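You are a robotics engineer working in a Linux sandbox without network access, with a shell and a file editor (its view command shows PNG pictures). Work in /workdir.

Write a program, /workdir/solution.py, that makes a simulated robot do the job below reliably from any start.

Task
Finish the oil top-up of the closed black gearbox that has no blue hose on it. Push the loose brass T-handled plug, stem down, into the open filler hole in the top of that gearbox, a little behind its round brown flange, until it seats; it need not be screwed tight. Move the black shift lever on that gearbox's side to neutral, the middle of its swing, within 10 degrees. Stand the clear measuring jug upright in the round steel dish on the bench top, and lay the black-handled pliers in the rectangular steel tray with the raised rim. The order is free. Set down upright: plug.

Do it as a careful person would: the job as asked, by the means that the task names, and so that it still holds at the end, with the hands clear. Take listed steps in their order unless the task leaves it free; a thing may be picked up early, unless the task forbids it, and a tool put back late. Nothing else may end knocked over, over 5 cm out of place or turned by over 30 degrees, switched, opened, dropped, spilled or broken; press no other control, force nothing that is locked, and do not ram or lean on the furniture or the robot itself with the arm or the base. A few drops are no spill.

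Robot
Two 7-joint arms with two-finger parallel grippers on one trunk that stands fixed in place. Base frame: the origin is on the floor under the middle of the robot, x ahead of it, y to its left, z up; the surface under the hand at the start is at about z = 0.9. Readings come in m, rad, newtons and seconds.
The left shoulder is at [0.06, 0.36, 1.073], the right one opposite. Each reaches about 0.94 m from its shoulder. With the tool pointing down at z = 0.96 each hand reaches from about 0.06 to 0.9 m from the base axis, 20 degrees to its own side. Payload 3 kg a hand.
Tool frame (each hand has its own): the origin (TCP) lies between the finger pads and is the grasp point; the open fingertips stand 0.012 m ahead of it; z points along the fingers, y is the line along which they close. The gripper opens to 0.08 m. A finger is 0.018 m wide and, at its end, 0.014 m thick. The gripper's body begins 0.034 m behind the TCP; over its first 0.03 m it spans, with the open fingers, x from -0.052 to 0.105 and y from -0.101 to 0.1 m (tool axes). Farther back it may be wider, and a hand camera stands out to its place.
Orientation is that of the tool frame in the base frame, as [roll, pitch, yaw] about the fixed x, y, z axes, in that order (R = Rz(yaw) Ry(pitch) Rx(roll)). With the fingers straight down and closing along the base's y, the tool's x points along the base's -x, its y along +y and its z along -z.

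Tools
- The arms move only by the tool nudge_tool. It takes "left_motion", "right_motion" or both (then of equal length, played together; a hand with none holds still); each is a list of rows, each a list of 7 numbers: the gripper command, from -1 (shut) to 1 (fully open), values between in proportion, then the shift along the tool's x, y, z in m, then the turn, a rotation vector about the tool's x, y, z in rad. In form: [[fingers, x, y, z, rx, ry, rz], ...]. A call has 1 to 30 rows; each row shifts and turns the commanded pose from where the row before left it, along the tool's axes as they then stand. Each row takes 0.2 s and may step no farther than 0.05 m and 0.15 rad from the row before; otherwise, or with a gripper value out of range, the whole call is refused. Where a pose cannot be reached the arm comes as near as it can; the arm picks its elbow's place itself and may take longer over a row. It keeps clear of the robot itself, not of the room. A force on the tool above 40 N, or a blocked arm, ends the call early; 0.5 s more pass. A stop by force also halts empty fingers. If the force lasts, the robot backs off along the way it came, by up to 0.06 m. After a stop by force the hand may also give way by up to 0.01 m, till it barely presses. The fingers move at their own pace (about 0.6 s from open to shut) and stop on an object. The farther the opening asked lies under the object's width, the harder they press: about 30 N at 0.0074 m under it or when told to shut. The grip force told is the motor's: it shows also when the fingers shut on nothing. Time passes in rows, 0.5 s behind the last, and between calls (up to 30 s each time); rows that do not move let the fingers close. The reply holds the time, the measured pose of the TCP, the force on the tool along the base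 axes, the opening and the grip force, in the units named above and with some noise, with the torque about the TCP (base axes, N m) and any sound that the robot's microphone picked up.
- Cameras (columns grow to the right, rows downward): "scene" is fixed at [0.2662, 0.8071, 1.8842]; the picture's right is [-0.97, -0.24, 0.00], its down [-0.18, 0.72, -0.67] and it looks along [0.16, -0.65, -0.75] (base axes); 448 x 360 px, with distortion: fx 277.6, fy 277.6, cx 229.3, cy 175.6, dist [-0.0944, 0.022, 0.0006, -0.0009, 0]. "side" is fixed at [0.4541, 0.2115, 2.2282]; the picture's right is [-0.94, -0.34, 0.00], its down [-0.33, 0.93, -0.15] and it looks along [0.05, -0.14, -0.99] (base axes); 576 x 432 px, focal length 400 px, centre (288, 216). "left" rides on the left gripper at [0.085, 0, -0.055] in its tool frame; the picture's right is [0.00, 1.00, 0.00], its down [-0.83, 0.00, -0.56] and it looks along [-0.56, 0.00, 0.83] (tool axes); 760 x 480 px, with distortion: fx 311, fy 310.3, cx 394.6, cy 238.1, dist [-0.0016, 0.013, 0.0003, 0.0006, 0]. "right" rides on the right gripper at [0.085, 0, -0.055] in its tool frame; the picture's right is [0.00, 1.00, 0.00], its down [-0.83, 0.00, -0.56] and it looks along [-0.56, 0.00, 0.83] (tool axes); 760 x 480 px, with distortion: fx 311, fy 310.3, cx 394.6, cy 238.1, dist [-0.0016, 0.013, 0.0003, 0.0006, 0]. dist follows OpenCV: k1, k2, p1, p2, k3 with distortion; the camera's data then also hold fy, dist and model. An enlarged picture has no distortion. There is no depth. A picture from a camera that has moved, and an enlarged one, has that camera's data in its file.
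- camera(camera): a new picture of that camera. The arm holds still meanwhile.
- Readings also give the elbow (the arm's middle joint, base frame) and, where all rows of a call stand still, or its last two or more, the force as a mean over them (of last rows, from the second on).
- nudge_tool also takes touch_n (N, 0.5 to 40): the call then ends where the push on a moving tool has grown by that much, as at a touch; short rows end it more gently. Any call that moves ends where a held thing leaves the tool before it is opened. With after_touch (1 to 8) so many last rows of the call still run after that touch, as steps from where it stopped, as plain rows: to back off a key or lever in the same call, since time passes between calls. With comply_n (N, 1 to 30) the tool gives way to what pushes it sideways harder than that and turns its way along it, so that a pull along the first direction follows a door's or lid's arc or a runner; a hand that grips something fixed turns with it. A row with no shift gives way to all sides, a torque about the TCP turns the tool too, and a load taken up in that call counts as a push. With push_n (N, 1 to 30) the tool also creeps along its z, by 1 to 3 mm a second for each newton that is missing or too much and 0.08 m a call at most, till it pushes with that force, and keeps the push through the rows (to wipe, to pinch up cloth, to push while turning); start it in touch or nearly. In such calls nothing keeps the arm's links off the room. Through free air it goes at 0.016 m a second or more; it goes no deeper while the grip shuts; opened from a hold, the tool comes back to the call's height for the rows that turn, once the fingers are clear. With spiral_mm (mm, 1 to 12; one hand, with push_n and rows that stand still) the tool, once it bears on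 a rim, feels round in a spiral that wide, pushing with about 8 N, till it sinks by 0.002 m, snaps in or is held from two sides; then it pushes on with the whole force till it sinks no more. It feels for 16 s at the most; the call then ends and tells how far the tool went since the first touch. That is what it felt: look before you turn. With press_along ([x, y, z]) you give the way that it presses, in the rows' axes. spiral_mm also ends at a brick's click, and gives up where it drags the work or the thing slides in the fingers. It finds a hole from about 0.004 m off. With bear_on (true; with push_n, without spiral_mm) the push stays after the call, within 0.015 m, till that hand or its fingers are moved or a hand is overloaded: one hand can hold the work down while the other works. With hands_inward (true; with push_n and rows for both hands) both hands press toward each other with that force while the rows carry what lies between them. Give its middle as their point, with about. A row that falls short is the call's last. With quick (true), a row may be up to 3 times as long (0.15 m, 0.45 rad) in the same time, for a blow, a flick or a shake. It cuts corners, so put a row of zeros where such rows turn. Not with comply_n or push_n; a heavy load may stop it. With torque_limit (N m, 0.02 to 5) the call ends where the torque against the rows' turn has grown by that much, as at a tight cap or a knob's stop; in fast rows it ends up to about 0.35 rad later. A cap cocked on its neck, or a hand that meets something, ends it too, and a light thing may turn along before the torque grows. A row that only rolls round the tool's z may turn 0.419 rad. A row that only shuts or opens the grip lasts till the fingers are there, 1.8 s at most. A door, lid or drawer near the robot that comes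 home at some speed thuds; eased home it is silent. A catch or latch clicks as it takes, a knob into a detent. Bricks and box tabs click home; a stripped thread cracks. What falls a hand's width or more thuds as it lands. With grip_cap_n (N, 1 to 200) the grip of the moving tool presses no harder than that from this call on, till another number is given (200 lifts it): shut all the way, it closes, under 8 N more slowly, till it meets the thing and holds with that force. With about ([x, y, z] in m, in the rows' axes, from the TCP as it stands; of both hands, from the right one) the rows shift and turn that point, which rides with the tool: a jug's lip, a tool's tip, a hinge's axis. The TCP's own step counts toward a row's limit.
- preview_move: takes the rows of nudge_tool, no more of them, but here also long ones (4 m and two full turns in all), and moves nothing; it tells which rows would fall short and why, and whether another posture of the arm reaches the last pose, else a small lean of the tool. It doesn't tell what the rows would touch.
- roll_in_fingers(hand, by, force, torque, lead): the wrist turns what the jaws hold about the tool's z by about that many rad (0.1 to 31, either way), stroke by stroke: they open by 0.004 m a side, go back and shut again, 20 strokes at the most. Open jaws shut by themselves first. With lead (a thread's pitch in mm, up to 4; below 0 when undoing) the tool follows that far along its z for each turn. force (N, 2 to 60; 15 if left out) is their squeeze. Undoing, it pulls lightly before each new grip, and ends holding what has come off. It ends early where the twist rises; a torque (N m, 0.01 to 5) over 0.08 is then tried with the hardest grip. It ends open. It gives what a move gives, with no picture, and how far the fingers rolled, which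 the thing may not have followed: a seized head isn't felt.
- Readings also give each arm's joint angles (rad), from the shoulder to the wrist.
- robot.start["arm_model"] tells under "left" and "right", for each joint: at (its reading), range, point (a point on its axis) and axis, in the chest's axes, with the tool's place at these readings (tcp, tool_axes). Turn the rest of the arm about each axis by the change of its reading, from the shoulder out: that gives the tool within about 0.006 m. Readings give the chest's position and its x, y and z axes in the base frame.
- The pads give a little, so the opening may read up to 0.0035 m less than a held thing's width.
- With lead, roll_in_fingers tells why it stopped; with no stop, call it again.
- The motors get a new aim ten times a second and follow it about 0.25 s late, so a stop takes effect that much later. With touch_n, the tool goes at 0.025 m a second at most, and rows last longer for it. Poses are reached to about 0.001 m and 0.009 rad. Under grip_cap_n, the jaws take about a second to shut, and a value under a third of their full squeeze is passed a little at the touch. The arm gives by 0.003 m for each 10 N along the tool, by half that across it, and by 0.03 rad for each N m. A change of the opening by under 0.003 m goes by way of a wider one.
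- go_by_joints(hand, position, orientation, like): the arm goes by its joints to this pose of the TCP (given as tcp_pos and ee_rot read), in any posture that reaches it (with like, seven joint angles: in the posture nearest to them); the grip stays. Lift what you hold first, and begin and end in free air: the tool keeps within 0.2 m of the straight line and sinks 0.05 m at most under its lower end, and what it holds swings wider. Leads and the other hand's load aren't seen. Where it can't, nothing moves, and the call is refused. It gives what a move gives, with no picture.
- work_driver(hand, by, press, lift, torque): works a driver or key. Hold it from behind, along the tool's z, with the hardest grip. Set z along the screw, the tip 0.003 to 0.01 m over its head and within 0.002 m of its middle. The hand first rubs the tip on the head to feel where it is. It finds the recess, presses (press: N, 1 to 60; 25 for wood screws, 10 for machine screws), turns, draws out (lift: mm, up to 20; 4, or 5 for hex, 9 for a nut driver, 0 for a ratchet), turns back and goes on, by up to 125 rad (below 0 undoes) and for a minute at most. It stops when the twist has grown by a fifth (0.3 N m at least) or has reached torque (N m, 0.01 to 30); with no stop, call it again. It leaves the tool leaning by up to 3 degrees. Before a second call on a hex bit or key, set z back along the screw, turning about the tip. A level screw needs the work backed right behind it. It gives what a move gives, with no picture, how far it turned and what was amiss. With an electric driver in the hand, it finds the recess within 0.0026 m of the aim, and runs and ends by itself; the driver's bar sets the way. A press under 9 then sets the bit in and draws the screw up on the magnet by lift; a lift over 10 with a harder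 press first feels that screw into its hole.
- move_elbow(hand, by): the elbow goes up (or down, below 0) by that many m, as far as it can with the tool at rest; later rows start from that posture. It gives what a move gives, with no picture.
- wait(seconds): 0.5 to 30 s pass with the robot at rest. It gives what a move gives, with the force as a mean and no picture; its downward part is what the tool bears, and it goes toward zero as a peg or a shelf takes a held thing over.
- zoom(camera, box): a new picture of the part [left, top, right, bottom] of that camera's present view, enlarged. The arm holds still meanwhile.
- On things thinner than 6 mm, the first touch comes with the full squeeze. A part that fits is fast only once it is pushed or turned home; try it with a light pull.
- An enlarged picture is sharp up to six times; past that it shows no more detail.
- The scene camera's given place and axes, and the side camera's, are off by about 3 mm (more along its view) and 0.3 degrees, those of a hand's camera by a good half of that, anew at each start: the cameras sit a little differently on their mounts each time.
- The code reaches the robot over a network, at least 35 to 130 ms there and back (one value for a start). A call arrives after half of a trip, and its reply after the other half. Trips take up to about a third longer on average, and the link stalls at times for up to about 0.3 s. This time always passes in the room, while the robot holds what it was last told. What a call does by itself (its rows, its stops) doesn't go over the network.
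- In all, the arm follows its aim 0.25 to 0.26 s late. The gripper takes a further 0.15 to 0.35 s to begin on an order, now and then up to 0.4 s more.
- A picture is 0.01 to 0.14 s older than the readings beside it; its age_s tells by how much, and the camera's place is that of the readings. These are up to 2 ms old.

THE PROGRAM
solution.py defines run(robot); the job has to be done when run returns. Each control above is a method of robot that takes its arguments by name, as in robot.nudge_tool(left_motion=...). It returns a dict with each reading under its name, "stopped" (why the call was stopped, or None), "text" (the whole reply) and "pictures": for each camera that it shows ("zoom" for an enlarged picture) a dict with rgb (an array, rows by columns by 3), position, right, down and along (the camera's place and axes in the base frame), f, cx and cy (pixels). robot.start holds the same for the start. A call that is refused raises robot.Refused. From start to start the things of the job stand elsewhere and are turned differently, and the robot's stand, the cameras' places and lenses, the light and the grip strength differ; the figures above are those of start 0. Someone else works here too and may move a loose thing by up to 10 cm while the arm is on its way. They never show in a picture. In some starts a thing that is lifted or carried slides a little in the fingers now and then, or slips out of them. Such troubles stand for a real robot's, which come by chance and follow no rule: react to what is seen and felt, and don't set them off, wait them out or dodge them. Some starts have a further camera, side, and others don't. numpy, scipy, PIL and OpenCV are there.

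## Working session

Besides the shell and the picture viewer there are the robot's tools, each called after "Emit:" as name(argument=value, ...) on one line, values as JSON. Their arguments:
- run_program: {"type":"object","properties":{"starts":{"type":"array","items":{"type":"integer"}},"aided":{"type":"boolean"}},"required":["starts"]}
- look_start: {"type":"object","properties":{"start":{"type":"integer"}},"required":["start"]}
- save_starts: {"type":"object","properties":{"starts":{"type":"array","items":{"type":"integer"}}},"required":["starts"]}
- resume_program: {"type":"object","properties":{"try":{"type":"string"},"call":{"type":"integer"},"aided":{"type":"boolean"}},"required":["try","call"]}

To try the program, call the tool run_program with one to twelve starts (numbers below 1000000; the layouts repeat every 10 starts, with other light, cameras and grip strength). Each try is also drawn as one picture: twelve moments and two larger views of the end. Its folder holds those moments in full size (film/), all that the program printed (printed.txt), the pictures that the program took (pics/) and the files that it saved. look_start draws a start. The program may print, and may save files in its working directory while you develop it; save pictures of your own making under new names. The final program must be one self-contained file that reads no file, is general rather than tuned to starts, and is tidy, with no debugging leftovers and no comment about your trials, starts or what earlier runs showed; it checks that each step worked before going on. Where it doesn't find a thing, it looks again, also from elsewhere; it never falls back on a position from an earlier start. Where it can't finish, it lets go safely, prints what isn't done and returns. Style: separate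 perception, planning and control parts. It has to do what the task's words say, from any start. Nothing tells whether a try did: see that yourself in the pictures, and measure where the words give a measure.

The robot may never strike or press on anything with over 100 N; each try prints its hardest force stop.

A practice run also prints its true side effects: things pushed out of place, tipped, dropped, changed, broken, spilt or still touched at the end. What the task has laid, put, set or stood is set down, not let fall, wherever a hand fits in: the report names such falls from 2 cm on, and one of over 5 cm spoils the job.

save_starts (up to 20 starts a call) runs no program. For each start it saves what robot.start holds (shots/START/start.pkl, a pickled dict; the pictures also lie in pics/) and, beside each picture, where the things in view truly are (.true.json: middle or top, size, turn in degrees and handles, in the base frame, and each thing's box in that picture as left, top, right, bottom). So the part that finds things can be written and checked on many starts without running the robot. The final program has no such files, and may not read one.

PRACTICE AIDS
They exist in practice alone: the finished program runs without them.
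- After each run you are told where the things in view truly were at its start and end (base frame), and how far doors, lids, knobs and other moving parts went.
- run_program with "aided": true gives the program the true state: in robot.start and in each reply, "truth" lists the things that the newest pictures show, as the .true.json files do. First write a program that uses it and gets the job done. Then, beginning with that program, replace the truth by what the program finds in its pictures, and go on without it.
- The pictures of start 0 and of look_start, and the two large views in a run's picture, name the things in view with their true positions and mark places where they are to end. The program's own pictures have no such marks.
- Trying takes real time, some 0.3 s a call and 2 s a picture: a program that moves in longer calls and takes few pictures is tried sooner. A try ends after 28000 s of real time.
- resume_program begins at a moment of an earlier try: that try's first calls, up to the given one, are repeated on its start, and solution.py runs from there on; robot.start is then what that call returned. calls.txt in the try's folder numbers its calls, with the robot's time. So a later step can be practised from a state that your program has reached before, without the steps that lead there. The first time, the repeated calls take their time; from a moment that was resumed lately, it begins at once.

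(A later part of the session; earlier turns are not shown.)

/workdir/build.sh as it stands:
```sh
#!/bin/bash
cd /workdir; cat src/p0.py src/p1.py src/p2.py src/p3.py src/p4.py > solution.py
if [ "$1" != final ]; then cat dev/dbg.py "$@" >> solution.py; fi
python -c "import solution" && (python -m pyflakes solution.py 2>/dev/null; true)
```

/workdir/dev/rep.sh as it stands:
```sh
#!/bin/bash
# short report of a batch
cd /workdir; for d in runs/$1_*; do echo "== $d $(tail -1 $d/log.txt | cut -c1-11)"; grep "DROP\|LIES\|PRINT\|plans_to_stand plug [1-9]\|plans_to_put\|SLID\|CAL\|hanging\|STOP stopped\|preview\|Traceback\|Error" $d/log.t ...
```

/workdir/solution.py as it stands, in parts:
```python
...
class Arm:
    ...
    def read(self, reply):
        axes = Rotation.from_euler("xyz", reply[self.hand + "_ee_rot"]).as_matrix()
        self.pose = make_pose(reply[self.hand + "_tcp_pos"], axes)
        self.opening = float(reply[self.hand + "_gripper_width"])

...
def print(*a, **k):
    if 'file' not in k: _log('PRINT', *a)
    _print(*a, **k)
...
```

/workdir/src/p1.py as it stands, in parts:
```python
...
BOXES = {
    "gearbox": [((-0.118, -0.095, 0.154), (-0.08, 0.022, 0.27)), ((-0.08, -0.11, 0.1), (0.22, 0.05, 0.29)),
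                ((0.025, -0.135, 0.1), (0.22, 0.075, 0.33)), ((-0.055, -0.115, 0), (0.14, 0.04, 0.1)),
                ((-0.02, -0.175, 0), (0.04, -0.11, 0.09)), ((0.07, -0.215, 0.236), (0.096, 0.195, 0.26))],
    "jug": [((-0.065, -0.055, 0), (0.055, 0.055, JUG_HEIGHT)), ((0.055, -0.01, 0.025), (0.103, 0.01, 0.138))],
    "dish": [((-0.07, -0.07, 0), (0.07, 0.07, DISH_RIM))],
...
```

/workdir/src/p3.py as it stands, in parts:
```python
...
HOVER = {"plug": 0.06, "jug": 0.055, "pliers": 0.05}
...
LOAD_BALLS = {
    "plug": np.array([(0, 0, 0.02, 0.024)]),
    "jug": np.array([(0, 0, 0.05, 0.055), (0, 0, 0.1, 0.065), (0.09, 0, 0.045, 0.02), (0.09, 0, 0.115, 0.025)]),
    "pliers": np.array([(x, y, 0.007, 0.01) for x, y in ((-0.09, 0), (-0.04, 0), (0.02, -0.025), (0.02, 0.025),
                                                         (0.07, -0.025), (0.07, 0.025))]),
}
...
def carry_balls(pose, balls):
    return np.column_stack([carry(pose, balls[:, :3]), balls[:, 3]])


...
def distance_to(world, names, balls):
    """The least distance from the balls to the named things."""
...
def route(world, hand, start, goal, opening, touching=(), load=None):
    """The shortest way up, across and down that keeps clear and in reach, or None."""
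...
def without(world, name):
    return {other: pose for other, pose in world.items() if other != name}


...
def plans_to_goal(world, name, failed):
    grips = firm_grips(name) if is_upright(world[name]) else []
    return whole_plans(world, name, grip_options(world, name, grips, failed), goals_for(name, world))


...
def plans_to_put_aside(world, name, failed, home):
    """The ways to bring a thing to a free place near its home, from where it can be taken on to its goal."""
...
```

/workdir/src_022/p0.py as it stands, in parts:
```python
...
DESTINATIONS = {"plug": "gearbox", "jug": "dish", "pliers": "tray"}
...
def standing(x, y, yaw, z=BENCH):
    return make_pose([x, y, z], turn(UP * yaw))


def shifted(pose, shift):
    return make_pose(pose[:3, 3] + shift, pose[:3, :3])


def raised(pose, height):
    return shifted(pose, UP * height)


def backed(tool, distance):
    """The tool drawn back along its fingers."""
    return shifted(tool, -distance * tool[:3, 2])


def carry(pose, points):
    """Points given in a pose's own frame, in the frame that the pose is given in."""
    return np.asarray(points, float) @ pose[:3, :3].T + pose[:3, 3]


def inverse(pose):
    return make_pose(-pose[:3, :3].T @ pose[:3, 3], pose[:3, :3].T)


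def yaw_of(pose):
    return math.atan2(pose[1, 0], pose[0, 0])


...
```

View /workdir/runs/023_start76/film.png

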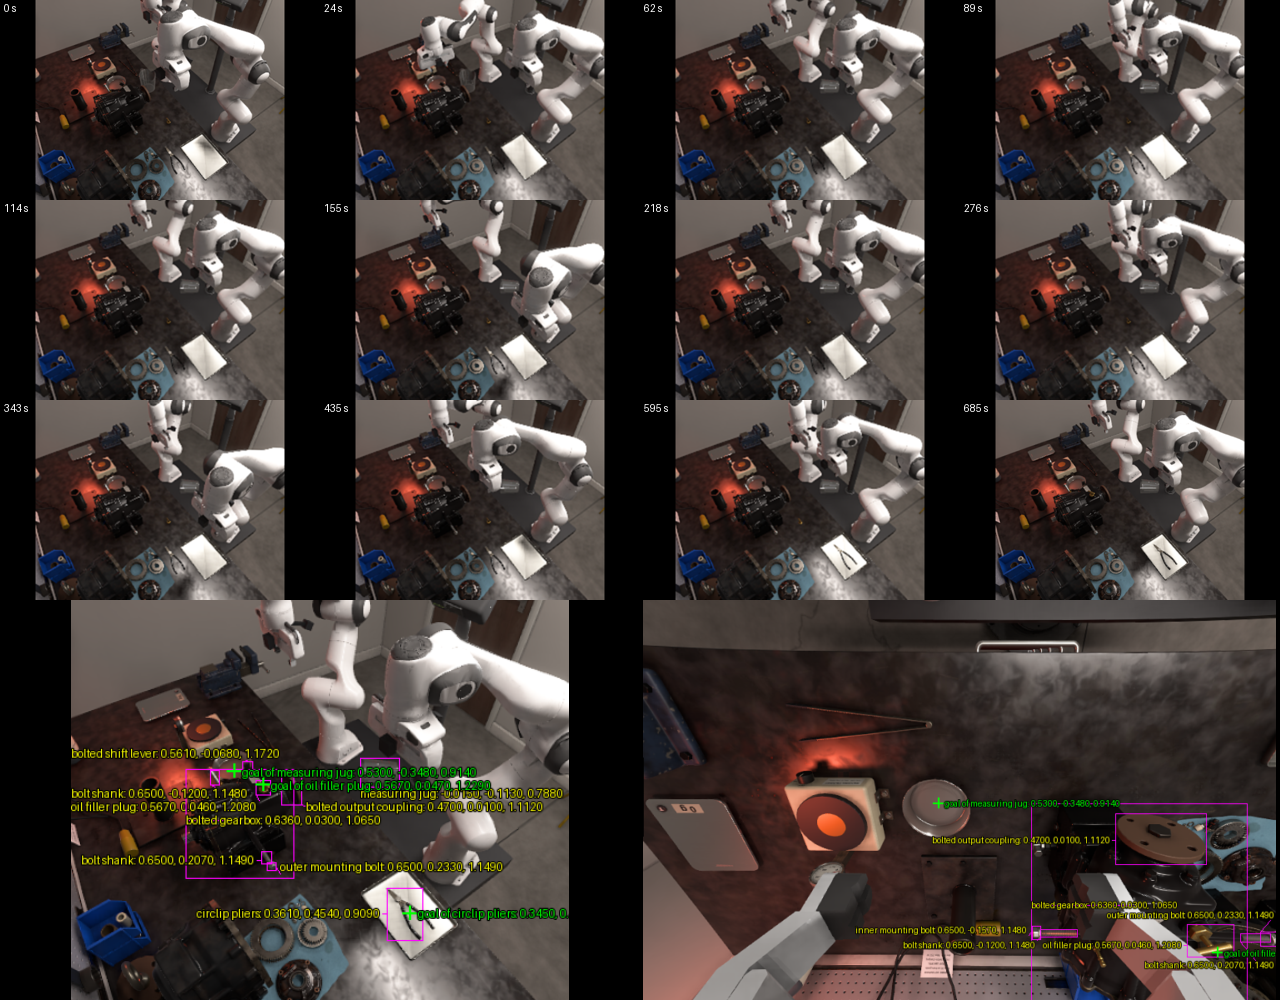

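```bash
cd /workdir && dev/rep.sh 023 130 8 | grep -v "PRINT.*left the tool"; grep -h "\] lever" runs/023_*/log.txt | awk '{print $(NF-3), $(NF-2), $NF}' | tr '\n' ';'; cat dev/drop2.py
```

```text
== runs/023_start70 [128 144.6]
[113 134.7] CAL True left plug (0.6165,0.0460,1.1896) y91 t0 err[-0.5 -0.   0.6] 0 vs hole [-0.2 -0.9  0.6]
== runs/023_start71 [139 153.4]
[124 143.0] CAL True left plug (0.5658,-0.0041,1.1894) y91 t1 err[-1.2 -0.1  0.4] -0 vs hole [ 0.1 -0.7  0.4]
== runs/023_start72 [137 161.6]
[122 151.2] CAL True left plug (0.6154,0.0955,1.1890) y91 t0 err[-1.6 -0.5  0. ] -0 vs hole [-0.2 -1.   0. ]
== runs/023_start73 [135 166.2]
[120 155.4] CAL True right plug (0.6163,-0.1035,1.1900) y91 t0 err[0.3 0.5 1. ] -0 vs hole [-0.4  0.8  1. ]
== runs/023_start74 [131 168.2]
[110 144.5] CAL False left plug (0.5661,0.0472,1.1930) y-89 t0 err[ 1.1  0.2 -5. ] 1 vs hole [-0.9 -0.5  4. ]
[112 151.7]    mv l 5 {'push_n': 12, 'spiral_mm': 4} [0.5665 0.0482 1.2198] w 0.0071 j7 -1.009 STOP stopped in row 5 (left hand): 
[116 157.7] CAL True left plug (0.5672,0.0463,1.1885) y-89 t0 err[ 0.2  0.3 -0.5] 1 vs hole [ 0.1 -1.3 -0.5]
== runs/023_start75 [205 245.5]
[ 94 115.5]    mv l 14  [0.4415 0.1995 1.1472] w 0.0 j7 -1.131 STOP stopped in row 9 (left hand): the held thing left the tool; th
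[103 125.3] plans_to_put_aside plug 30 [('l', 3.94, 10), ('l', 4.36, -11), ('l', 4.79, 10), ('l', 4.81, -169)] 0.2s
[113 141.3]    mv l 6  [0.4277 0.0567 0.9737] w 0.0001 j7 0.833 STOP stopped in row 6 (left hand): the held thing left the tool; t
[124 151.0] plans_to_put_aside plug 32 [('l', 3.97, 11), ('l', 4.33, -11), ('l', 4.8, 11), ('l', 4.8, -168)] 0.2s
[143 180.5] plans_to_stand plug 4 [('l', 2.34, -78), ('l', 3.8, -78), ('r', 3.87, 101), ('r', 5.27, 101)] 0.0s
[155 197.1] hanging plug (0.4422,0.1937,0.9074) y11 t18 err[-0.8  4.7  3.4] -1
== runs/023_start76 [439 684.3]
[ 40  53.4]    mv r 11  [ 0.3007 -0.2101  1.09  ] w 0.0 j7 -0.901 STOP stopped in row 3 (right hand): the held thing left the tool
[ 74 107.0] PRINT jug: no jug where expected
[110 161.8] PRINT jug: no jug where expected
[139 201.5] PRINT jug: no jug found
[169 244.0] PRINT jug: no jug found
[202 299.9] PRINT jug: no jug where expected
[232 345.8] PRINT jug: no jug found
== runs/023_start77 [136 161.5]
[121 150.8] CAL True right plug (0.6167,-0.1032,1.1903) y90 t0 err[-0.3  0.8  1.3] 0 vs hole [-0.2  1.2  1.3]
== runs/023_start78 [209 255.3]
[ 70  93.2]    mv l 16  [0.4345 0.459  0.9628] w 0.0001 j7 0.85 STOP stopped in row 7 (left hand): the held thing left the tool; t
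[119 152.4]    mv l 14  [0.3916 0.1995 1.2068] w 0.0003 j7 -1.173 STOP stopped in row 12 (left hand): the held thing left the tool
[128 161.0] plans_to_put_aside plug 15 [('l', 4.88, 2), ('r', 5.61, 182), ('r', 5.64, 2), ('l', 5.94, 25)] 0.2s
[146 188.7] plans_to_stand plug 4 [('l', 2.58, -87), ('l', 3.55, -87), ('r', 4.06, 92), ('r', 4.5, 92)] 0.0s
[158 205.3] hanging plug (0.3876,0.1974,0.9091) y3 t22 err[-1.4  7.4  4.1] 2
[195 247.0] CAL True left plug (0.5660,0.0952,1.1887) y0 t0 err[-1.  -0.8 -0.3] -1 vs hole [ 0.9 -0.5 -0.3]
== runs/023_start79 [131 161.8]
[110 136.9] CAL False left plug (0.6149,0.0977,1.1930) y91 t1 err[-2.1 -0.3 -6. ] -1 vs hole [0. 1. 4.]
[112 146.3]    mv l 5 {'push_n': 12, 'spiral_mm': 4} [0.6167 0.0966 1.2208] w 0.0074 j7 -1.105 STOP stopped in row 5 (left hand): 
[116 152.1] CAL True left plug (0.6150,0.0952,1.1885) y92 t1 err[-2.  -0.8 -0.5] -0 vs hole [ 0.1 -1.5 -0.5]
0.80 31.6 31.9;0.86 -0.4 0.2;0.82 31.7 31.9;0.83 -0.8 -0.3;0.77 31.9 31.9;0.83 -0.1 0.2;0.81 31.4 31.9;0.86 -0.4 -0.1;0.75 31.9 31.9;0.86 -0.9 -0.1;0.79 31.6 31.9;0.88 -0.4 -0.1;0.70 31.5 31.9;0.84 0.6 0.1;0.79 32.1 31.9;0.88 0.1 0.1;0.79 31.7 31.9;0.87 0.5 0.2;0.79 32.0 31.9;0.86 -0.7 -0.2;
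# dev: forced drops along the carry, in the whole flow, to practise recovery
_D = dict(jug=[1, (0.03, 0.36)], pliers=[1, (0.03, 0.3)], plug=[2, (0.02, 0.36)])
_rng = np.random.default_rng()
_mv = Arm.move
_TN = {'plug': 'oil filler plug', 'jug': 'measuring jug', 'pliers': 'circlip pliers'}
def _move(s, goal, *a, **k):
    j = _S['job']; L = j.load
    if L and L.arm is s and _D[L.name][0] and L.plan.grip.widest < 0.02:
        if _D.get('load') is not L: _D['load'] = L; _D['left'] = _rng.uniform(*_D[L.name][1])
        d = gap(s.aim, goal)[0]
        if d > _D['left'] and 'touch_n' not in k:
            P = between(s.hand, s.aim, goal, 0.005, 0.05); _mv(s, P[min(len(P) - 1, int(len(P) * _D['left'] / d))], *a)
            _D[L.name][0] -= 1; s.set_fingers(s.opening + 0.004); s.stay(3); s.set_fingers(0)
            _log('DROP', L.name, 'at', s.pose[:3, 3]); _D['report'] = L.name
            j.check_hold()
        _D['left'] -= d
    return _mv(s, goal, *a, **k)
Arm.move = _move
_nd = Job.need
def _need(s, *a):
    try: _nd(s, *a)
    finally:
        th = _D.pop('report', 0)
        if th:
            t = _T.get(_TN[th], {}); P = s.world.get(th)
            _log('LIES', t.get('centre'), t.get('tilt'), t.get('yaw'), 'seen', None if P is None else (middle_of(th, P).round(3), round(np.degrees(tilt_of(P)))))
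Job.need = _need
```

```bash
cd /workdir/dev && cat t7.py; (timeout 500 python t7.py | tail -25); cd .. && ./build.sh final && python - <<'E'
import ast,re
s=open('solution.py').read(); t=ast.parse(s)
names=set()
for n in ast.walk(t):
    if isinstance(n,(ast.FunctionDef,ast.ClassDef)): names.add(n.name)
    if isinstance(n,ast.Name) and isinstance(n.ctx,ast.Store): names.add(n.id)
    if isinstance(n,ast.Attribute) and isinstance(n.ctx,ast.Store): names.add(n.attr)
    if isinstance(n,ast.alias): names.add(n.asname or n.name)
    if isinstance(n,ast.arg): names.add(n.arg)
print([n for n in names if len(re.findall(r'\b'+n+r'\b',s))<2], len(s.splitlines()))
E
```

```text
from off import *
for s in range(10):
    W=tposes(shot_truth(s)); o=[]
    for n in ('jug','pliers','plug'):
        t=time.time(); P=plans_to_goal(W,n,[]); p=P[0]; a=W[n]@p.grip.tool; b=p.goal@p.grip.tool
        oth={k:v for k,v in W.items() if k!=n}
        w=route(oth,p.hand,backed(a,HOVER[n]),raised(b,HOVER[n]),0.01,(),carry_balls(inverse(p.grip.tool),LOAD_BALLS[n]))
        o.append(f"{n} {len(P)} {p.hand[0]} c{p.cost:.1f} {np.degrees(heading(p.hand,a)[0]):.0f}>{np.degrees(heading(p.hand,b)[0]):.0f} g{np.degrees(yaw_of(p.goal)):.0f} clr{clearance(W,p.hand,a,p.grip.opening,[n])*1e3:.0f} w{w and len(w)} {time.time()-t:.1f}s")
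    print(s,' | '.join(o))
0 jug 13 r c2.3 55>49 g-135 clr106 w2 0.4s | pliers 4 l c2.1 -114>-104 g94 clr34 w2 0.1s | plug 5 l c3.9 -90>-90 g-90 clr27 w2 0.1s
1 jug 11 r c2.2 94>49 g-135 clr140 w2 0.3s | pliers 3 l c2.6 66>-3 g15 clr32 w2 0.0s | plug 6 l c3.7 -90>-90 g-90 clr27 w2 0.1s
2 jug 20 r c3.4 176>49 g-135 clr149 w2 0.6s | pliers 4 l c1.9 -114>-25 g173 clr33 w2 0.0s | plug 3 l c3.5 -90>-90 g-90 clr27 w2 0.0s
3 jug 13 r c2.3 53>117 g135 clr148 w2 0.3s | pliers 4 l c2.7 -114>-101 g97 clr30 w2 0.0s | plug 3 r c3.9 90>90 g-90 clr27 w2 0.1s
4 jug 40 r c3.0 -7>131 g135 clr115 w2 0.7s | pliers 2 l c2.5 66>-14 g4 clr32 w2 0.0s | plug 6 l c3.3 -90>-90 g-90 clr27 w2 0.1s
5 jug 21 r c3.0 94>131 g135 clr113 w2 0.4s | pliers 2 l c1.9 -114>-102 g96 clr30 w2 0.0s | plug 3 l c3.5 -90>-90 g-90 clr27 w2 0.1s
6 jug 12 r c1.9 93>49 g-135 clr144 w2 0.4s | pliers 4 l c1.8 -114>-109 g89 clr36 w2 0.1s | plug 6 l c3.3 -90>-90 g-90 clr27 w2 0.1s
7 jug 7 r c2.8 107>49 g-135 clr19 w3 0.3s | pliers 3 l c2.1 -82>-50 g116 clr37 w2 0.0s | plug 1 r c7.6 90>120 g-60 clr1 w2 0.0s
8 jug 40 r c2.3 -15>-19 g165 clr149 w2 0.6s | pliers 4 l c2.3 98>6 g-8 clr17 w2 0.0s | plug 5 l c2.9 -90>-90 g-90 clr27 w2 0.1s
9 jug 27 r c2.5 133>131 g135 clr106 w2 0.5s | pliers 2 l c2.2 66>10 g28 clr22 w2 0.0s | plug 3 l c3.5 -90>-90 g-90 clr27 w2 0.1s
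[] 1379
```

```bash
cd /workdir/dev && cat > t8.py <<'E'
from off import *
from collections import Counter
rng=np.random.default_rng(1); C=Counter()
def pts(n,P):
    return np.vstack([carry(P,np.array([(x,y,z) for x in np.linspace(lo[0],hi[0],7) for y in np.linspace(lo[1],hi[1],7) for z in (lo[2]+.002,hi[2])])) for lo,hi in BOXES[n]])
def ok(W,n):
    p=pts(n,W[n]); return distance_to(W,[k for k in W if k!=n],np.column_stack([p,np.zeros(len(p))]))>0.012 and p[:,0].min()>0.18
t0=time.time(); N=0
while time.time()-t0<450:
    gx=rng.choice([.567,.617]); gy=rng.choice([-.154,-.104,-.054,-.004,.046,.096,.146])
    W=dict(gearbox=standing(gx,gy,0),plug=standing(gx-.177,gy+.104,np.pi/2),pliers=standing(gx-.058,gy+.332,np.radians(83.6)))
    W['jug']=standing(gx+rng.uniform(-.31,-.15),gy+rng.uniform(-.31,-.06),rng.uniform(-3.14,3.14))
    W['dish']=standing(gx+rng.uniform(-.05,.07),gy+rng.uniform(-.42,-.27),0)
    W['tray']=standing(gx+rng.uniform(-.26,-.17),gy+rng.uniform(.22,.55),rng.uniform(-3.14,3.14))
    if not all(ok(W,n) for n in W if n!='gearbox'): continue
    m=rng.choice(['none','jug','pliers','plug','dish','tray'])
    if m!='none':
        a=rng.uniform(0,6.28); W[m]=shifted(W[m],rng.uniform(.04,.1)*np.array([np.cos(a),np.sin(a),0]))@standing(0,0,rng.uniform(-.5,.5),0)
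        if not ok(W,m): continue
    N+=1
    for n in ('jug','pliers','plug'):
        P=plans_to_goal(W,n,[])
        if P:
            p=P[0]; a=W[n]@p.grip.tool; b=p.goal@p.grip.tool
            w=route(without(W,n),p.hand,backed(a,HOVER[n]),raised(b,HOVER[n]),0.01,(),carry_balls(inverse(p.grip.tool),LOAD_BALLS[n]))
            r='ok' if w is not None else 'noroute'; 
        else: r='aside' if plans_to_put_aside(W,n,[],W[n]) else 'none'
        C[n,r]+=1
        if r in('none','noroute'): print(n,r,m,'g',gx,gy,W[n][:2,3].round(2),int(np.degrees(yaw_of(W[n]))),W[DESTINATIONS[n]][:2,3].round(2),flush=True)
        if P: W[n]=P[0].goal
print(N,sorted(C.items()))
E
python t8.py | tail -50
```

```text
plug none plug g 0.617 0.046 [0.52 0.1 ] 70 [0.62 0.05]
jug noroute dish g 0.567 0.096 [0.3  0.02] -80 [ 0.71 -0.15]
jug noroute dish g 0.617 -0.004 [ 0.39 -0.23] 94 [ 0.74 -0.25]
plug none plug g 0.567 0.146 [0.47 0.19] 81 [0.57 0.15]
869 [(('jug', 'noroute'), 2), (('jug', 'ok'), 867), (('pliers', 'ok'), 869), (('plug', 'aside'), 49), (('plug', 'none'), 2), (('plug', 'ok'), 818)]
```

```bash
cd /workdir && ./build.sh final && grep -c "truth\|_log\|open(" solution.py; tail -22 solution.py; ls runs | tail -3
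```

```text
0
        return False


def run(robot):
    job = Job(robot)
    steps = {
        "gearbox": (job.shift_lever, "the shift lever is not in neutral"),
        "jug": (partial(job.move_into, "jug"), "the jug does not stand in the dish"),
        "pliers": (partial(job.move_into, "pliers"), "the pliers do not lie in the tray"),
        "plug": (job.seat_plug, "the plug is not seated in the filler hole"),
    }
    done = {thing: job.attempt(thing, step) for thing, (step, _) in steps.items()}
    for thing in ("jug", "pliers"):
        with suppress(Setback):
            if done[thing] and not job.has_stayed(thing):
                done[thing] = job.attempt(thing, steps[thing][0])
    for arm in job.arms.values():
        with suppress(Setback):
            job.go_to_lookout(arm)
    for thing, (_, complaint) in steps.items():
        if not done[thing]:
            print("Not done:", complaint)
023_start77
023_start78
023_start79
```

Emit:
run_program(starts=[100,101,102,103,104,105,106,107,108,109], aided=false)

```text
start 100: the program ran to its end; ended at 161 s after 128 calls; force stops 0; side effects: none; picture: runs/024_start100/film.png
truly, at the start (base frame, m): oil filler plug middle [0.44, 0.15, 0.918], turned -90.0 degrees; bolted gearbox middle [0.686, 0.03, 1.065], turned 90.0 degrees; bolted shift lever middle [0.615, -0.067, 1.171], turned to 31.9 degrees (shut -32.0, open 32.0); measuring jug middle [0.402, -0.18, 0.972], turned -129.0 degrees; parts dish top [0.611, -0.368, 0.914], turned -177.0 degrees; circlip pliers middle [0.571, 0.369, 0.905], turned -90.0 degrees; drying tray top [0.4, 0.416, 0.901], turned 95.0 degrees; bolted output coupling middle [0.52, 0.01, 1.112], turned to 0.0 degrees (shut 0.0, open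 360.0); bolt shank middle [0.7, -0.12, 1.148], slid to 0.0 (shut 0.0, open 0.063); inner mounting bolt middle [0.7, -0.157, 1.148], turned to 0.0 degrees (shut 0.0, open 14283.0)
truly, at the end (base frame, m): oil filler plug middle [0.617, 0.046, 1.208], turned -89.0 degrees; bolted gearbox middle [0.686, 0.03, 1.065], turned 90.0 degrees; bolted shift lever middle [0.611, -0.067, 1.172], turned to 0.0 degrees (shut -32.0, open 32.0); measuring jug middle [0.599, -0.376, 0.986], turned -136.0 degrees; parts dish top [0.611, -0.368, 0.914], turned -177.0 degrees; circlip pliers middle [0.412, 0.416, 0.909], turned -78.0 degrees; drying tray top [0.4, 0.416, 0.901], turned 94.0 degrees; bolted output coupling middle [0.52, 0.01, 1.112], turned to 0.0 degrees (shut 0.0, open 360.0)
truly, parts that move: bolted shift lever turns from -32 (shut) to 32 (open) degrees: 31.9 at the start, 0 to 31.9 on the way, 0 at the end; bolted output coupling turns from 0 (shut) to 360 (open) degrees: 0 at the start, 0 to 0 on the way, 0 at the end; bolt shank slides from 0 (shut) to 63 (open) mm: 0 at the start, 0 to 0 on the way, 0 at the end; inner mounting bolt turns from 0 (shut) to 14283 (open) degrees: 0 at the start, 0 to 0 on the way, 0 at the end; outer mounting bolt turns from 0 (shut) to 9474 (open) degrees: 0 at the start, 0 to 0 on the way, 0 at the end; bolt shank slides from 0 (shut) to 42 (open) mm: 0 at the start, 0 to 0 on the way, 0 at the end; bolted input shaft turns from 0 (shut) to 360 (open) degrees: 0 at the start, 0 to 0 on the way, 0 at the end; spanners drawer slides from 0 (shut) to 400 (open) mm: 0 at the start, 0 to 0 on the way, 0 at the end

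start 101: the program ran to its end; ended at 185 s after 141 calls; force stops 0; side effects: none; picture: runs/024_start101/film.png
truly, at the start (base frame, m): oil filler plug middle [0.39, 0.1, 0.918], turned -90.0 degrees; bolted gearbox middle [0.636, -0.02, 1.065], turned 90.0 degrees; bolted shift lever middle [0.565, -0.117, 1.171], turned to 31.9 degrees (shut -32.0, open 32.0); measuring jug middle [0.27, -0.122, 0.972], turned -90.0 degrees; parts dish top [0.62, -0.314, 0.914], turned -57.0 degrees; circlip pliers middle [0.521, 0.319, 0.905], turned -90.0 degrees; drying tray top [0.336, 0.28, 0.901], turned 15.0 degrees; bolted output coupling middle [0.47, -0.04, 1.112], turned to 0.0 degrees (shut 0.0, open 360.0); bolt shank middle [0.65, 0.157, 1.149], slid to 0.0 (shut 0.0, open 0.042); outer mounting bolt middle [0.65, 0.183, 1.149], turned to 0.0 degrees (shut 0.0, open 9474.0); inner mounting bolt middle [0.65, -0.207, 1.148], turned to 0.0 degrees (shut 0.0, open 14283.0); bolt shank middle [0.65, -0.17, 1.148], slid to 0.0 (shut 0.0, open 0.063)
truly, at the end (base frame, m): oil filler plug middle [0.567, -0.004, 1.208], turned -89.0 degrees; bolted gearbox middle [0.636, -0.02, 1.065], turned 90.0 degrees; bolted shift lever middle [0.561, -0.117, 1.172], turned to -0.0 degrees (shut -32.0, open 32.0); measuring jug middle [0.605, -0.324, 0.986], turned -139.0 degrees; parts dish top [0.62, -0.314, 0.914], turned -56.0 degrees; circlip pliers middle [0.347, 0.268, 0.909], turned -157.0 degrees; drying tray top [0.336, 0.28, 0.901], turned 15.0 degrees; bolted output coupling middle [0.47, -0.04, 1.112], turned to 0.0 degrees (shut 0.0, open 360.0); inner mounting bolt middle [0.65, -0.207, 1.148], turned to 0.0 degrees (shut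 0.0, open 14283.0); outer mounting bolt middle [0.65, 0.183, 1.149], turned to 0.0 degrees (shut 0.0, open 9474.0); bolt shank middle [0.65, -0.17, 1.148], slid to 0.0 (shut 0.0, open 0.063); bolt shank middle [0.65, 0.157, 1.149], slid to 0.0 (shut 0.0, open 0.042)
truly, parts that move: bolted shift lever turns from -32 (shut) to 32 (open) degrees: 31.9 at the start, -0.1 to 31.9 on the way, -0 at the end; bolted output coupling turns from 0 (shut) to 360 (open) degrees: 0 at the start, 0 to 0 on the way, 0 at the end; bolt shank slides from 0 (shut) to 42 (open) mm: 0 at the start, 0 to 0 on the way, 0 at the end; outer mounting bolt turns from 0 (shut) to 9474 (open) degrees: 0 at the start, 0 to 0 on the way, 0 at the end; inner mounting bolt turns from 0 (shut) to 14283 (open) degrees: 0 at the start, 0 to 0 on the way, 0 at the end; bolt shank slides from 0 (shut) to 63 (open) mm: 0 at the start, 0 to 0 on the way, 0 at the end; bolted input shaft turns from 0 (shut) to 360 (open) degrees: 0 at the start, 0 to 0 on the way, 0 at the end; spanners drawer slides from 0 (shut) to 400 (open) mm: 0 at the start, 0 to 0 on the way, 0 at the end

start 102: the program ran to its end; ended at 160 s after 123 calls; force stops 0; side effects: none; picture: runs/024_start102/film.png
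truly, at the start (base frame, m): oil filler plug middle [0.44, 0.2, 0.918], turned -90.0 degrees; bolted gearbox middle [0.686, 0.08, 1.065], turned 90.0 degrees; bolted shift lever middle [0.615, -0.018, 1.171], turned to 31.9 degrees (shut -32.0, open 32.0); measuring jug middle [0.35, -0.194, 0.972], turned -8.0 degrees; parts dish top [0.672, -0.245, 0.914], turned 101.0 degrees; circlip pliers middle [0.572, 0.419, 0.905], turned -90.0 degrees; drying tray top [0.373, 0.48, 0.901], turned -7.0 degrees; bolted output coupling middle [0.52, 0.06, 1.112], turned to 0.0 degrees (shut 0.0, open 360.0)
truly, at the end (base frame, m): oil filler plug middle [0.617, 0.096, 1.208], turned -89.0 degrees; bolted gearbox middle [0.686, 0.08, 1.065], turned 90.0 degrees; bolted shift lever middle [0.611, -0.018, 1.172], turned to 0.0 degrees (shut -32.0, open 32.0); measuring jug middle [0.668, -0.252, 0.986], turned -138.0 degrees; parts dish top [0.672, -0.245, 0.914], turned 101.0 degrees; circlip pliers middle [0.371, 0.495, 0.909], turned 0.0 degrees; drying tray top [0.373, 0.48, 0.901], turned -7.0 degrees; bolted output coupling middle [0.52, 0.06, 1.112], turned to 0.0 degrees (shut 0.0, open 360.0); bolt shank middle [0.7, 0.256, 1.149], slid to 0.0 (shut 0.0, open 0.042); outer mounting bolt middle [0.7, 0.283, 1.149], turned to 0.0 degrees (shut 0.0, open 9474.0)
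truly, parts that move: bolted shift lever turns from -32 (shut) to 32 (open) degrees: 31.9 at the start, 0 to 31.9 on the way, 0 at the end; bolted output coupling turns from 0 (shut) to 360 (open) degrees: 0 at the start, 0 to 0 on the way, 0 at the end; bolt shank slides from 0 (shut) to 42 (open) mm: 0 at the start, 0 to 0 on the way, 0 at the end; outer mounting bolt turns from 0 (shut) to 9474 (open) degrees: 0 at the start, 0 to 0 on the way, 0 at the end; bolt shank slides from 0 (shut) to 63 (open) mm: 0 at the start, 0 to 0 on the way, 0 at the end; inner mounting bolt turns from 0 (shut) to 14283 (open) degrees: 0 at the start, 0 to 0 on the way, 0 at the end; bolted input shaft turns from 0 (shut) to 360 (open) degrees: 0 at the start, 0 to 0 on the way, 0 at the end; heater dial turns from 0 (shut) to 90 (open) degrees: 0 at the start, 0 to 0 on the way, 0 at the end

start 103: the program ran to its end; ended at 179 s after 131 calls; force stops 0; side effects: none; picture: runs/024_start103/film.png
truly, at the start (base frame, m): oil filler plug middle [0.44, 0.0, 0.918], turned -90.0 degrees; bolted gearbox middle [0.686, -0.12, 1.065], turned 90.0 degrees; bolted shift lever middle [0.615, -0.218, 1.171], turned to 31.9 degrees (shut -32.0, open 32.0); measuring jug middle [0.372, -0.318, 0.972], turned 71.0 degrees; parts dish top [0.623, -0.459, 0.914], turned -153.0 degrees; circlip pliers middle [0.572, 0.219, 0.905], turned -90.0 degrees; drying tray top [0.42, 0.194, 0.901], turned -83.0 degrees; bolted output coupling middle [0.52, -0.14, 1.112], turned to 0.0 degrees (shut 0.0, open 360.0); inner mounting bolt middle [0.7, -0.307, 1.148], turned to 0.0 degrees (shut 0.0, open 14283.0); bolt shank middle [0.7, -0.27, 1.148], slid to 0.0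 (shut 0.0, open 0.063)
truly, at the end (base frame, m): oil filler plug middle [0.617, -0.104, 1.208], turned -89.0 degrees; bolted gearbox middle [0.686, -0.12, 1.065], turned 90.0 degrees; bolted shift lever middle [0.611, -0.218, 1.172], turned to -0.0 degrees (shut -32.0, open 32.0); measuring jug middle [0.61, -0.449, 0.986], turned 135.0 degrees; parts dish top [0.623, -0.459, 0.914], turned -153.0 degrees; circlip pliers middle [0.436, 0.197, 0.909], turned -76.0 degrees; drying tray top [0.42, 0.194, 0.901], turned -83.0 degrees; bolted output coupling middle [0.52, -0.14, 1.112], turned to 0.0 degrees (shut 0.0, open 360.0); bolt shank middle [0.7, -0.27, 1.148], slid to 0.0 (shut 0.0, open 0.063); inner mounting bolt middle [0.7, -0.307, 1.148], turned to 0.0 degrees (shut 0.0, open 14283.0)
truly, parts that move: bolted shift lever turns from -32 (shut) to 32 (open) degrees: 31.9 at the start, -0.1 to 31.9 on the way, -0 at the end; bolted output coupling turns from 0 (shut) to 360 (open) degrees: 0 at the start, 0 to 0 on the way, 0 at the end; inner mounting bolt turns from 0 (shut) to 14283 (open) degrees: 0 at the start, 0 to 0 on the way, 0 at the end; bolt shank slides from 0 (shut) to 63 (open) mm: 0 at the start, 0 to 0 on the way, 0 at the end; bolted input shaft turns from 0 (shut) to 360 (open) degrees: 0 at the start, 0 to 0 on the way, 0 at the end; bolt shank slides from 0 (shut) to 42 (open) mm: 0 at the start, 0 to 0 on the way, 0 at the end; outer mounting bolt turns from 0 (shut) to 9474 (open) degrees: 0 at the start, 0 to 0 on the way, 0 at the end; spanners drawer slides from 0 (shut) to 400 (open) mm: 0 at the start, 0 to 0 on the way, 0 at the end

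start 104: the program ran to its end; ended at 168 s after 128 calls; force stops 0; side effects: none; picture: runs/024_start104/film.png
truly, at the start (base frame, m): oil filler plug middle [0.39, 0.15, 0.918], turned -90.0 degrees; bolted gearbox middle [0.636, 0.03, 1.065], turned 90.0 degrees; bolted shift lever middle [0.565, -0.067, 1.171], turned to 31.9 degrees (shut -32.0, open 32.0); measuring jug middle [0.291, -0.18, 0.972], turned -3.0 degrees; parts dish top [0.549, -0.299, 0.914], turned 85.0 degrees; circlip pliers middle [0.521, 0.369, 0.905], turned -90.0 degrees; drying tray top [0.347, 0.283, 0.901], turned -176.0 degrees; bolt shank middle [0.65, 0.207, 1.149], slid to 0.0 (shut 0.0, open 0.042); outer mounting bolt middle [0.65, 0.233, 1.149], turned to 0.0 degrees (shut 0.0, open 9474.0); bolted output coupling middle [0.47, 0.01, 1.112], turned to 0.0 degrees (shut 0.0, open 360.0); clutch spring middle [0.812, 0.297, 1.189], turned -82.0 degrees
truly, at the end (base frame, m): oil filler plug middle [0.567, 0.046, 1.208], turned -88.0 degrees; bolted gearbox middle [0.636, 0.03, 1.065], turned 90.0 degrees; bolted shift lever middle [0.561, -0.067, 1.172], turned to -0.0 degrees (shut -32.0, open 32.0); measuring jug middle [0.534, -0.29, 0.986], turned 138.0 degrees; parts dish top [0.549, -0.299, 0.914], turned 85.0 degrees; circlip pliers middle [0.354, 0.267, 0.909], turned -168.0 degrees; drying tray top [0.347, 0.283, 0.901], turned -176.0 degrees; bolted output coupling middle [0.47, 0.01, 1.112], turned to 0.0 degrees (shut 0.0, open 360.0); outer mounting bolt middle [0.65, 0.233, 1.149], turned to 0.0 degrees (shut 0.0, open 9474.0); bolt shank middle [0.65, 0.207, 1.149], slid to 0.0 (shut 0.0, open 0.042); inner mounting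 bolt middle [0.65, -0.157, 1.148], turned to 0.0 degrees (shut 0.0, open 14283.0); bolt shank middle [0.65, -0.12, 1.148], slid to 0.0 (shut 0.0, open 0.063)
truly, parts that move: bolted shift lever turns from -32 (shut) to 32 (open) degrees: 31.9 at the start, -0.2 to 31.9 on the way, -0 at the end; bolt shank slides from 0 (shut) to 42 (open) mm: 0 at the start, 0 to 0 on the way, 0 at the end; outer mounting bolt turns from 0 (shut) to 9474 (open) degrees: 0 at the start, 0 to 0 on the way, 0 at the end; bolted output coupling turns from 0 (shut) to 360 (open) degrees: 0 at the start, 0 to 0 on the way, 0 at the end; inner mounting bolt turns from 0 (shut) to 14283 (open) degrees: 0 at the start, 0 to 0 on the way, 0 at the end; bolt shank slides from 0 (shut) to 63 (open) mm: 0 at the start, 0 to 0 on the way, 0 at the end; bolted input shaft turns from 0 (shut) to 360 (open) degrees: 0 at the start, 0 to 0 on the way, 0 at the end; spanners drawer slides from 0 (shut) to 400 (open) mm: 0 at the start, 0 to 0 on the way, 0 at the end

start 105: the program ran to its end; ended at 181 s after 130 calls; force stops 0; side effects: none; picture: runs/024_start105/film.png
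truly, at the start (base frame, m): oil filler plug middle [0.44, 0.2, 0.918], turned -90.0 degrees; bolted gearbox middle [0.686, 0.08, 1.065], turned 90.0 degrees; bolted shift lever middle [0.615, -0.017, 1.171], turned to 31.9 degrees (shut -32.0, open 32.0); measuring jug middle [0.44, -0.122, 0.972], turned 98.0 degrees; parts dish top [0.665, -0.194, 0.914], turned -163.0 degrees; circlip pliers middle [0.571, 0.419, 0.905], turned -90.0 degrees; drying tray top [0.41, 0.505, 0.901], turned 96.0 degrees; bolted output coupling middle [0.52, 0.06, 1.112], turned to 0.0 degrees (shut 0.0, open 360.0); inner mounting bolt middle [0.7, -0.107, 1.148], turned to 0.0 degrees (shut 0.0, open 14283.0); bolt shank middle [0.7, -0.07, 1.148], slid to 0.0 (shut 0.0, open 0.063)
truly, at the end (base frame, m): oil filler plug middle [0.617, 0.096, 1.208], turned -89.0 degrees; bolted gearbox middle [0.686, 0.08, 1.065], turned 90.0 degrees; bolted shift lever middle [0.611, -0.017, 1.172], turned to -0.0 degrees (shut -32.0, open 32.0); measuring jug middle [0.653, -0.183, 0.986], turned 137.0 degrees; parts dish top [0.665, -0.194, 0.914], turned -163.0 degrees; circlip pliers middle [0.422, 0.499, 0.909], turned -78.0 degrees; drying tray top [0.41, 0.505, 0.901], turned 96.0 degrees; bolted output coupling middle [0.52, 0.06, 1.112], turned to 0.0 degrees (shut 0.0, open 360.0); bolt shank middle [0.7, 0.257, 1.149], slid to 0.0 (shut 0.0, open 0.042); outer mounting bolt middle [0.7, 0.283, 1.149], turned to 0.0 degrees (shut 0.0, open 9474.0)
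truly, parts that move: bolted shift lever turns from -32 (shut) to 32 (open) degrees: 31.9 at the start, -0 to 31.9 on the way, -0 at the end; bolted output coupling turns from 0 (shut) to 360 (open) degrees: 0 at the start, 0 to 0 on the way, 0 at the end; inner mounting bolt turns from 0 (shut) to 14283 (open) degrees: 0 at the start, 0 to 0 on the way, 0 at the end; bolt shank slides from 0 (shut) to 63 (open) mm: 0 at the start, 0 to 0 on the way, 0 at the end; bolt shank slides from 0 (shut) to 42 (open) mm: 0 at the start, 0 to 0 on the way, 0 at the end; outer mounting bolt turns from 0 (shut) to 9474 (open) degrees: 0 at the start, 0 to 0 on the way, 0 at the end; bolted input shaft turns from 0 (shut) to 360 (open) degrees: 0 at the start, 0 to 0 on the way, 0 at the end; heater dial turns from 0 (shut) to 90 (open) degrees: 0 at the start, 0 to 0 on the way, 0 at the end

start 106: the program ran to its end; ended at 168 s after 124 calls; force stops 0; side effects: none; picture: runs/024_start106/film.png
truly, at the start (base frame, m): oil filler plug middle [0.39, 0.15, 0.918], turned -90.0 degrees; bolted gearbox middle [0.636, 0.03, 1.065], turned 90.0 degrees; bolted shift lever middle [0.565, -0.068, 1.171], turned to 31.9 degrees (shut -32.0, open 32.0); measuring jug middle [0.338, -0.207, 0.972], turned -91.0 degrees; parts dish top [0.53, -0.348, 0.914], turned 157.0 degrees; circlip pliers middle [0.522, 0.369, 0.905], turned -90.0 degrees; drying tray top [0.345, 0.454, 0.901], turned 89.0 degrees; bolted output coupling middle [0.47, 0.01, 1.112], turned to 0.0 degrees (shut 0.0, open 360.0); inner mounting bolt middle [0.65, -0.157, 1.148], turned to 0.0 degrees (shut 0.0, open 14283.0); bolt shank middle [0.65, -0.12, 1.148], slid to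 0.0 (shut 0.0, open 0.063)
truly, at the end (base frame, m): oil filler plug middle [0.567, 0.046, 1.208], turned -87.0 degrees; bolted gearbox middle [0.636, 0.03, 1.065], turned 90.0 degrees; bolted shift lever middle [0.561, -0.068, 1.172], turned to 0.0 degrees (shut -32.0, open 32.0); measuring jug middle [0.528, -0.351, 0.986], turned -135.0 degrees; parts dish top [0.53, -0.348, 0.914], turned 157.0 degrees; circlip pliers middle [0.361, 0.457, 0.909], turned -84.0 degrees; drying tray top [0.345, 0.454, 0.901], turned 89.0 degrees; bolted output coupling middle [0.47, 0.01, 1.112], turned to 0.0 degrees (shut 0.0, open 360.0); outer mounting bolt middle [0.65, 0.233, 1.149], turned to 0.0 degrees (shut 0.0, open 9474.0); bolt shank middle [0.65, 0.207, 1.149], slid to 0.0 (shut 0.0, open 0.042); inner mounting bolt middle [0.65, -0.157, 1.148], turned to 0.0 degrees (shut 0.0, open 14283.0); bolt shank middle [0.65, -0.12, 1.148], slid to 0.0 (shut 0.0, open 0.063)
truly, parts that move: bolted shift lever turns from -32 (shut) to 32 (open) degrees: 31.9 at the start, 0 to 31.9 on the way, 0 at the end; bolted output coupling turns from 0 (shut) to 360 (open) degrees: 0 at the start, 0 to 0 on the way, 0 at the end; inner mounting bolt turns from 0 (shut) to 14283 (open) degrees: 0 at the start, 0 to 0 on the way, 0 at the end; bolt shank slides from 0 (shut) to 63 (open) mm: 0 at the start, 0 to 0 on the way, 0 at the end; outer mounting bolt turns from 0 (shut) to 9474 (open) degrees: 0 at the start, 0 to 0 on the way, 0 at the end; bolt shank slides from 0 (shut) to 42 (open) mm: 0 at the start, 0 to 0 on the way, 0 at the end; bolted input shaft turns from 0 (shut) to 360 (open) degrees: 0 at the start, 0 to 0 on the way, 0 at the end; spanners drawer slides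 from 0 (shut) to 400 (open) mm: 0 at the start, 0 to 0 on the way, 0 at the end

start 107: the program ran to its end; ended at 537 s after 485 calls; force stops 0; side effects: none; picture: runs/024_start107/film.png
truly, at the start (base frame, m): oil filler plug middle [0.44, 0.0, 0.918], turned -90.0 degrees; bolted gearbox middle [0.686, -0.12, 1.065], turned 90.0 degrees; bolted shift lever middle [0.615, -0.217, 1.171], turned to 31.9 degrees (shut -32.0, open 32.0); measuring jug middle [0.444, -0.181, 0.972], turned -77.0 degrees; parts dish top [0.651, -0.411, 0.914], turned 127.0 degrees; circlip pliers middle [0.571, 0.219, 0.905], turned -90.0 degrees; drying tray top [0.383, 0.43, 0.901], turned 116.0 degrees; bolted output coupling middle [0.52, -0.14, 1.112], turned to 0.0 degrees (shut 0.0, open 360.0); bolt shank middle [0.7, -0.27, 1.148], slid to 0.0 (shut 0.0, open 0.063); inner mounting bolt middle [0.7, -0.307, 1.148], turned to 0.0 degrees (shut 0.0, open 14283.0); outer mounting bolt middle [0.7, 0.083, 1.149], turned to 0.0 degrees (shut 0.0, open 9474.0); bolt shank middle [0.7, 0.057, 1.149], slid to 0.0 (shut 0.0, open 0.042)
truly, at the end (base frame, m): oil filler plug middle [0.617, -0.104, 1.208], turned -88.0 degrees; bolted gearbox middle [0.686, -0.12, 1.065], turned 90.0 degrees; bolted shift lever middle [0.611, -0.217, 1.172], turned to -0.0 degrees (shut -32.0, open 32.0); measuring jug middle [0.639, -0.421, 0.986], turned -134.0 degrees; parts dish top [0.651, -0.411, 0.914], turned 127.0 degrees; circlip pliers middle [0.401, 0.432, 0.909], turned -58.0 degrees; drying tray top [0.383, 0.43, 0.901], turned 116.0 degrees; bolted output coupling middle [0.52, -0.14, 1.112], turned to 0.0 degrees (shut 0.0, open 360.0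); bolt shank middle [0.7, -0.27, 1.148], slid to 0.0 (shut 0.0, open 0.063); inner mounting bolt middle [0.7, -0.307, 1.148], turned to 0.0 degrees (shut 0.0, open 14283.0)
truly, parts that move: bolted shift lever turns from -32 (shut) to 32 (open) degrees: 31.9 at the start, -0.1 to 31.9 on the way, -0 at the end; bolted output coupling turns from 0 (shut) to 360 (open) degrees: 0 at the start, 0 to 0 on the way, 0 at the end; bolt shank slides from 0 (shut) to 63 (open) mm: 0 at the start, 0 to 0 on the way, 0 at the end; inner mounting bolt turns from 0 (shut) to 14283 (open) degrees: 0 at the start, 0 to 0 on the way, 0 at the end; outer mounting bolt turns from 0 (shut) to 9474 (open) degrees: 0 at the start, 0 to 0 on the way, 0 at the end; bolt shank slides from 0 (shut) to 42 (open) mm: 0 at the start, 0 to 0 on the way, 0 at the end; bolted input shaft turns from 0 (shut) to 360 (open) degrees: 0 at the start, 0 to 0 on the way, 0 at the end; spanners drawer slides from 0 (shut) to 400 (open) mm: 0 at the start, 0 to 0 on the way, 0 at the end
pliers: no steady sight of the pliers
pliers: no steady sight of the pliers
pliers: no steady sight of the pliers
pliers: no steady sight of the pliers

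start 108: the program ran to its end; ended at 178 s after 129 calls; force stops 0; side effects: none; picture: runs/024_start108/film.png
truly, at the start (base frame, m): oil filler plug middle [0.39, 0.2, 0.918], turned -90.0 degrees; bolted gearbox middle [0.636, 0.08, 1.065], turned 90.0 degrees; bolted shift lever middle [0.565, -0.017, 1.171], turned to 31.9 degrees (shut -32.0, open 32.0); measuring jug middle [0.318, -0.184, 0.972], turned 169.0 degrees; parts dish top [0.622, -0.226, 0.914], turned 16.0 degrees; circlip pliers middle [0.521, 0.419, 0.905], turned -90.0 degrees; drying tray top [0.318, 0.469, 0.901], turned 172.0 degrees; bolted output coupling middle [0.47, 0.06, 1.112], turned to 0.0 degrees (shut 0.0, open 360.0); bolt shank middle [0.65, -0.07, 1.148], slid to 0.0 (shut 0.0, open 0.063); inner mounting bolt middle [0.65, -0.107, 1.148], turned to 0.0 degrees (shut 0.0, open 14283.0); bolt shank middle [0.65, 0.257, 1.149], slid to 0.0 (shut 0.0, open 0.042); outer mounting bolt middle [0.65, 0.283, 1.149], turned to 0.0 degrees (shut 0.0, open 9474.0)
truly, at the end (base frame, m): oil filler plug middle [0.567, 0.096, 1.208], turned -88.0 degrees; bolted gearbox middle [0.636, 0.08, 1.065], turned 90.0 degrees; bolted shift lever middle [0.561, -0.017, 1.172], turned to 0.0 degrees (shut -32.0, open 32.0); measuring jug middle [0.609, -0.223, 0.986], turned 167.0 degrees; parts dish top [0.622, -0.226, 0.914], turned 16.0 degrees; circlip pliers middle [0.322, 0.453, 0.909], turned 178.0 degrees; drying tray top [0.318, 0.469, 0.901], turned 172.0 degrees; bolted output coupling middle [0.47, 0.06, 1.112], turned to 0.0 degrees (shut 0.0, open 360.0); outer mounting bolt middle [0.65, 0.283, 1.149], turned to 0.0 degrees (shut 0.0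, open 9474.0); bolt shank middle [0.65, 0.257, 1.149], slid to 0.0 (shut 0.0, open 0.042); inner mounting bolt middle [0.65, -0.107, 1.148], turned to 0.0 degrees (shut 0.0, open 14283.0)
truly, parts that move: bolted shift lever turns from -32 (shut) to 32 (open) degrees: 31.9 at the start, 0 to 31.9 on the way, 0 at the end; bolted output coupling turns from 0 (shut) to 360 (open) degrees: 0 at the start, 0 to 0 on the way, 0 at the end; bolt shank slides from 0 (shut) to 63 (open) mm: 0 at the start, 0 to 0 on the way, 0 at the end; inner mounting bolt turns from 0 (shut) to 14283 (open) degrees: 0 at the start, 0 to 0 on the way, 0 at the end; bolt shank slides from 0 (shut) to 42 (open) mm: 0 at the start, 0 to 0 on the way, 0 at the end; outer mounting bolt turns from 0 (shut) to 9474 (open) degrees: 0 at the start, 0 to 0 on the way, 0 at the end; bolted input shaft turns from 0 (shut) to 360 (open) degrees: 0 at the start, 0 to 0 on the way, 0 at the end; heater dial turns from 0 (shut) to 90 (open) degrees: 0 at the start, 0 to 0 on the way, 0 at the end

start 109: the program ran to its end; ended at 360 s after 278 calls; force stops 1, the hardest at 40 N; side effects: none; picture: runs/024_start109/film.png
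truly, at the start (base frame, m): oil filler plug middle [0.44, 0.2, 0.918], turned -90.0 degrees; bolted gearbox middle [0.686, 0.08, 1.065], turned 90.0 degrees; bolted shift lever middle [0.615, -0.018, 1.171], turned to 31.9 degrees (shut -32.0, open 32.0); measuring jug middle [0.386, -0.092, 0.972], turned 137.0 degrees; parts dish top [0.6, -0.23, 0.914], turned -80.0 degrees; circlip pliers middle [0.572, 0.419, 0.905], turned -90.0 degrees; drying tray top [0.38, 0.454, 0.901], turned 28.0 degrees; bolted output coupling middle [0.52, 0.06, 1.112], turned to 0.0 degrees (shut 0.0, open 360.0); inner mounting bolt middle [0.7, -0.107, 1.148], turned to 0.0 degrees (shut 0.0, open 14283.0); bolt shank middle [0.7, -0.07, 1.148], slid to 0.0 (shut 0.0, open 0.063); outer mounting bolt middle [0.7, 0.283, 1.149], turned to 0.0 degrees (shut 0.0, open 9474.0); bolt shank middle [0.7, 0.256, 1.149], slid to 0.0 (shut 0.0, open 0.042)
truly, at the end (base frame, m): oil filler plug middle [0.617, 0.096, 1.208], turned 92.0 degrees; bolted gearbox middle [0.686, 0.08, 1.065], turned 90.0 degrees; bolted shift lever middle [0.611, -0.018, 1.172], turned to -0.0 degrees (shut -32.0, open 32.0); measuring jug middle [0.586, -0.218, 0.986], turned 141.0 degrees; parts dish top [0.6, -0.23, 0.914], turned -80.0 degrees; circlip pliers middle [0.386, 0.441, 0.909], turned -147.0 degrees; drying tray top [0.38, 0.454, 0.901], turned 28.0 degrees; bolted output coupling middle [0.52, 0.06, 1.112], turned to 0.0 degrees (shut 0.0, open 360.0); outer mounting bolt middle [0.7, 0.283, 1.149], turned to 0.0 degrees (shut 0.0, open 9474.0); bolt shank middle [0.7, 0.256, 1.149], slid to 0.0 (shut 0.0, open 0.042)
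truly, parts that move: bolted shift lever turns from -32 (shut) to 32 (open) degrees: 31.9 at the start, -0.5 to 31.9 on the way, -0 at the end; bolted output coupling turns from 0 (shut) to 360 (open) degrees: 0 at the start, 0 to 0 on the way, 0 at the end; inner mounting bolt turns from 0 (shut) to 14283 (open) degrees: 0 at the start, 0 to 0 on the way, 0 at the end; bolt shank slides from 0 (shut) to 63 (open) mm: 0 at the start, 0 to 0 on the way, 0 at the end; outer mounting bolt turns from 0 (shut) to 9474 (open) degrees: 0 at the start, 0 to 0 on the way, 0 at the end; bolt shank slides from 0 (shut) to 42 (open) mm: 0 at the start, 0 to 0 on the way, 0 at the end; bolted input shaft turns from 0 (shut) to 360 (open) degrees: 0 at the start, 0 to 0 on the way, 0 at the end; pliers handle turns from 0 (shut) to 14 (open) degrees: -0 at the start, -0 to 1 on the way, -0 at the end
pliers: the pliers slipped out of the fingers
pliers: stopped in row 3 (left hand): the held thing left the tool; the commanded pose is now the measured one
pliers: the hand met something on its way to the pliers
pliers: the hand met something on its way to the pliers
pliers: no way to take the pliers
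pliers: no way to take the pliers
plug: stopped in row 9 (left hand): the held thing left the tool; the commanded pose is now the measured one
```

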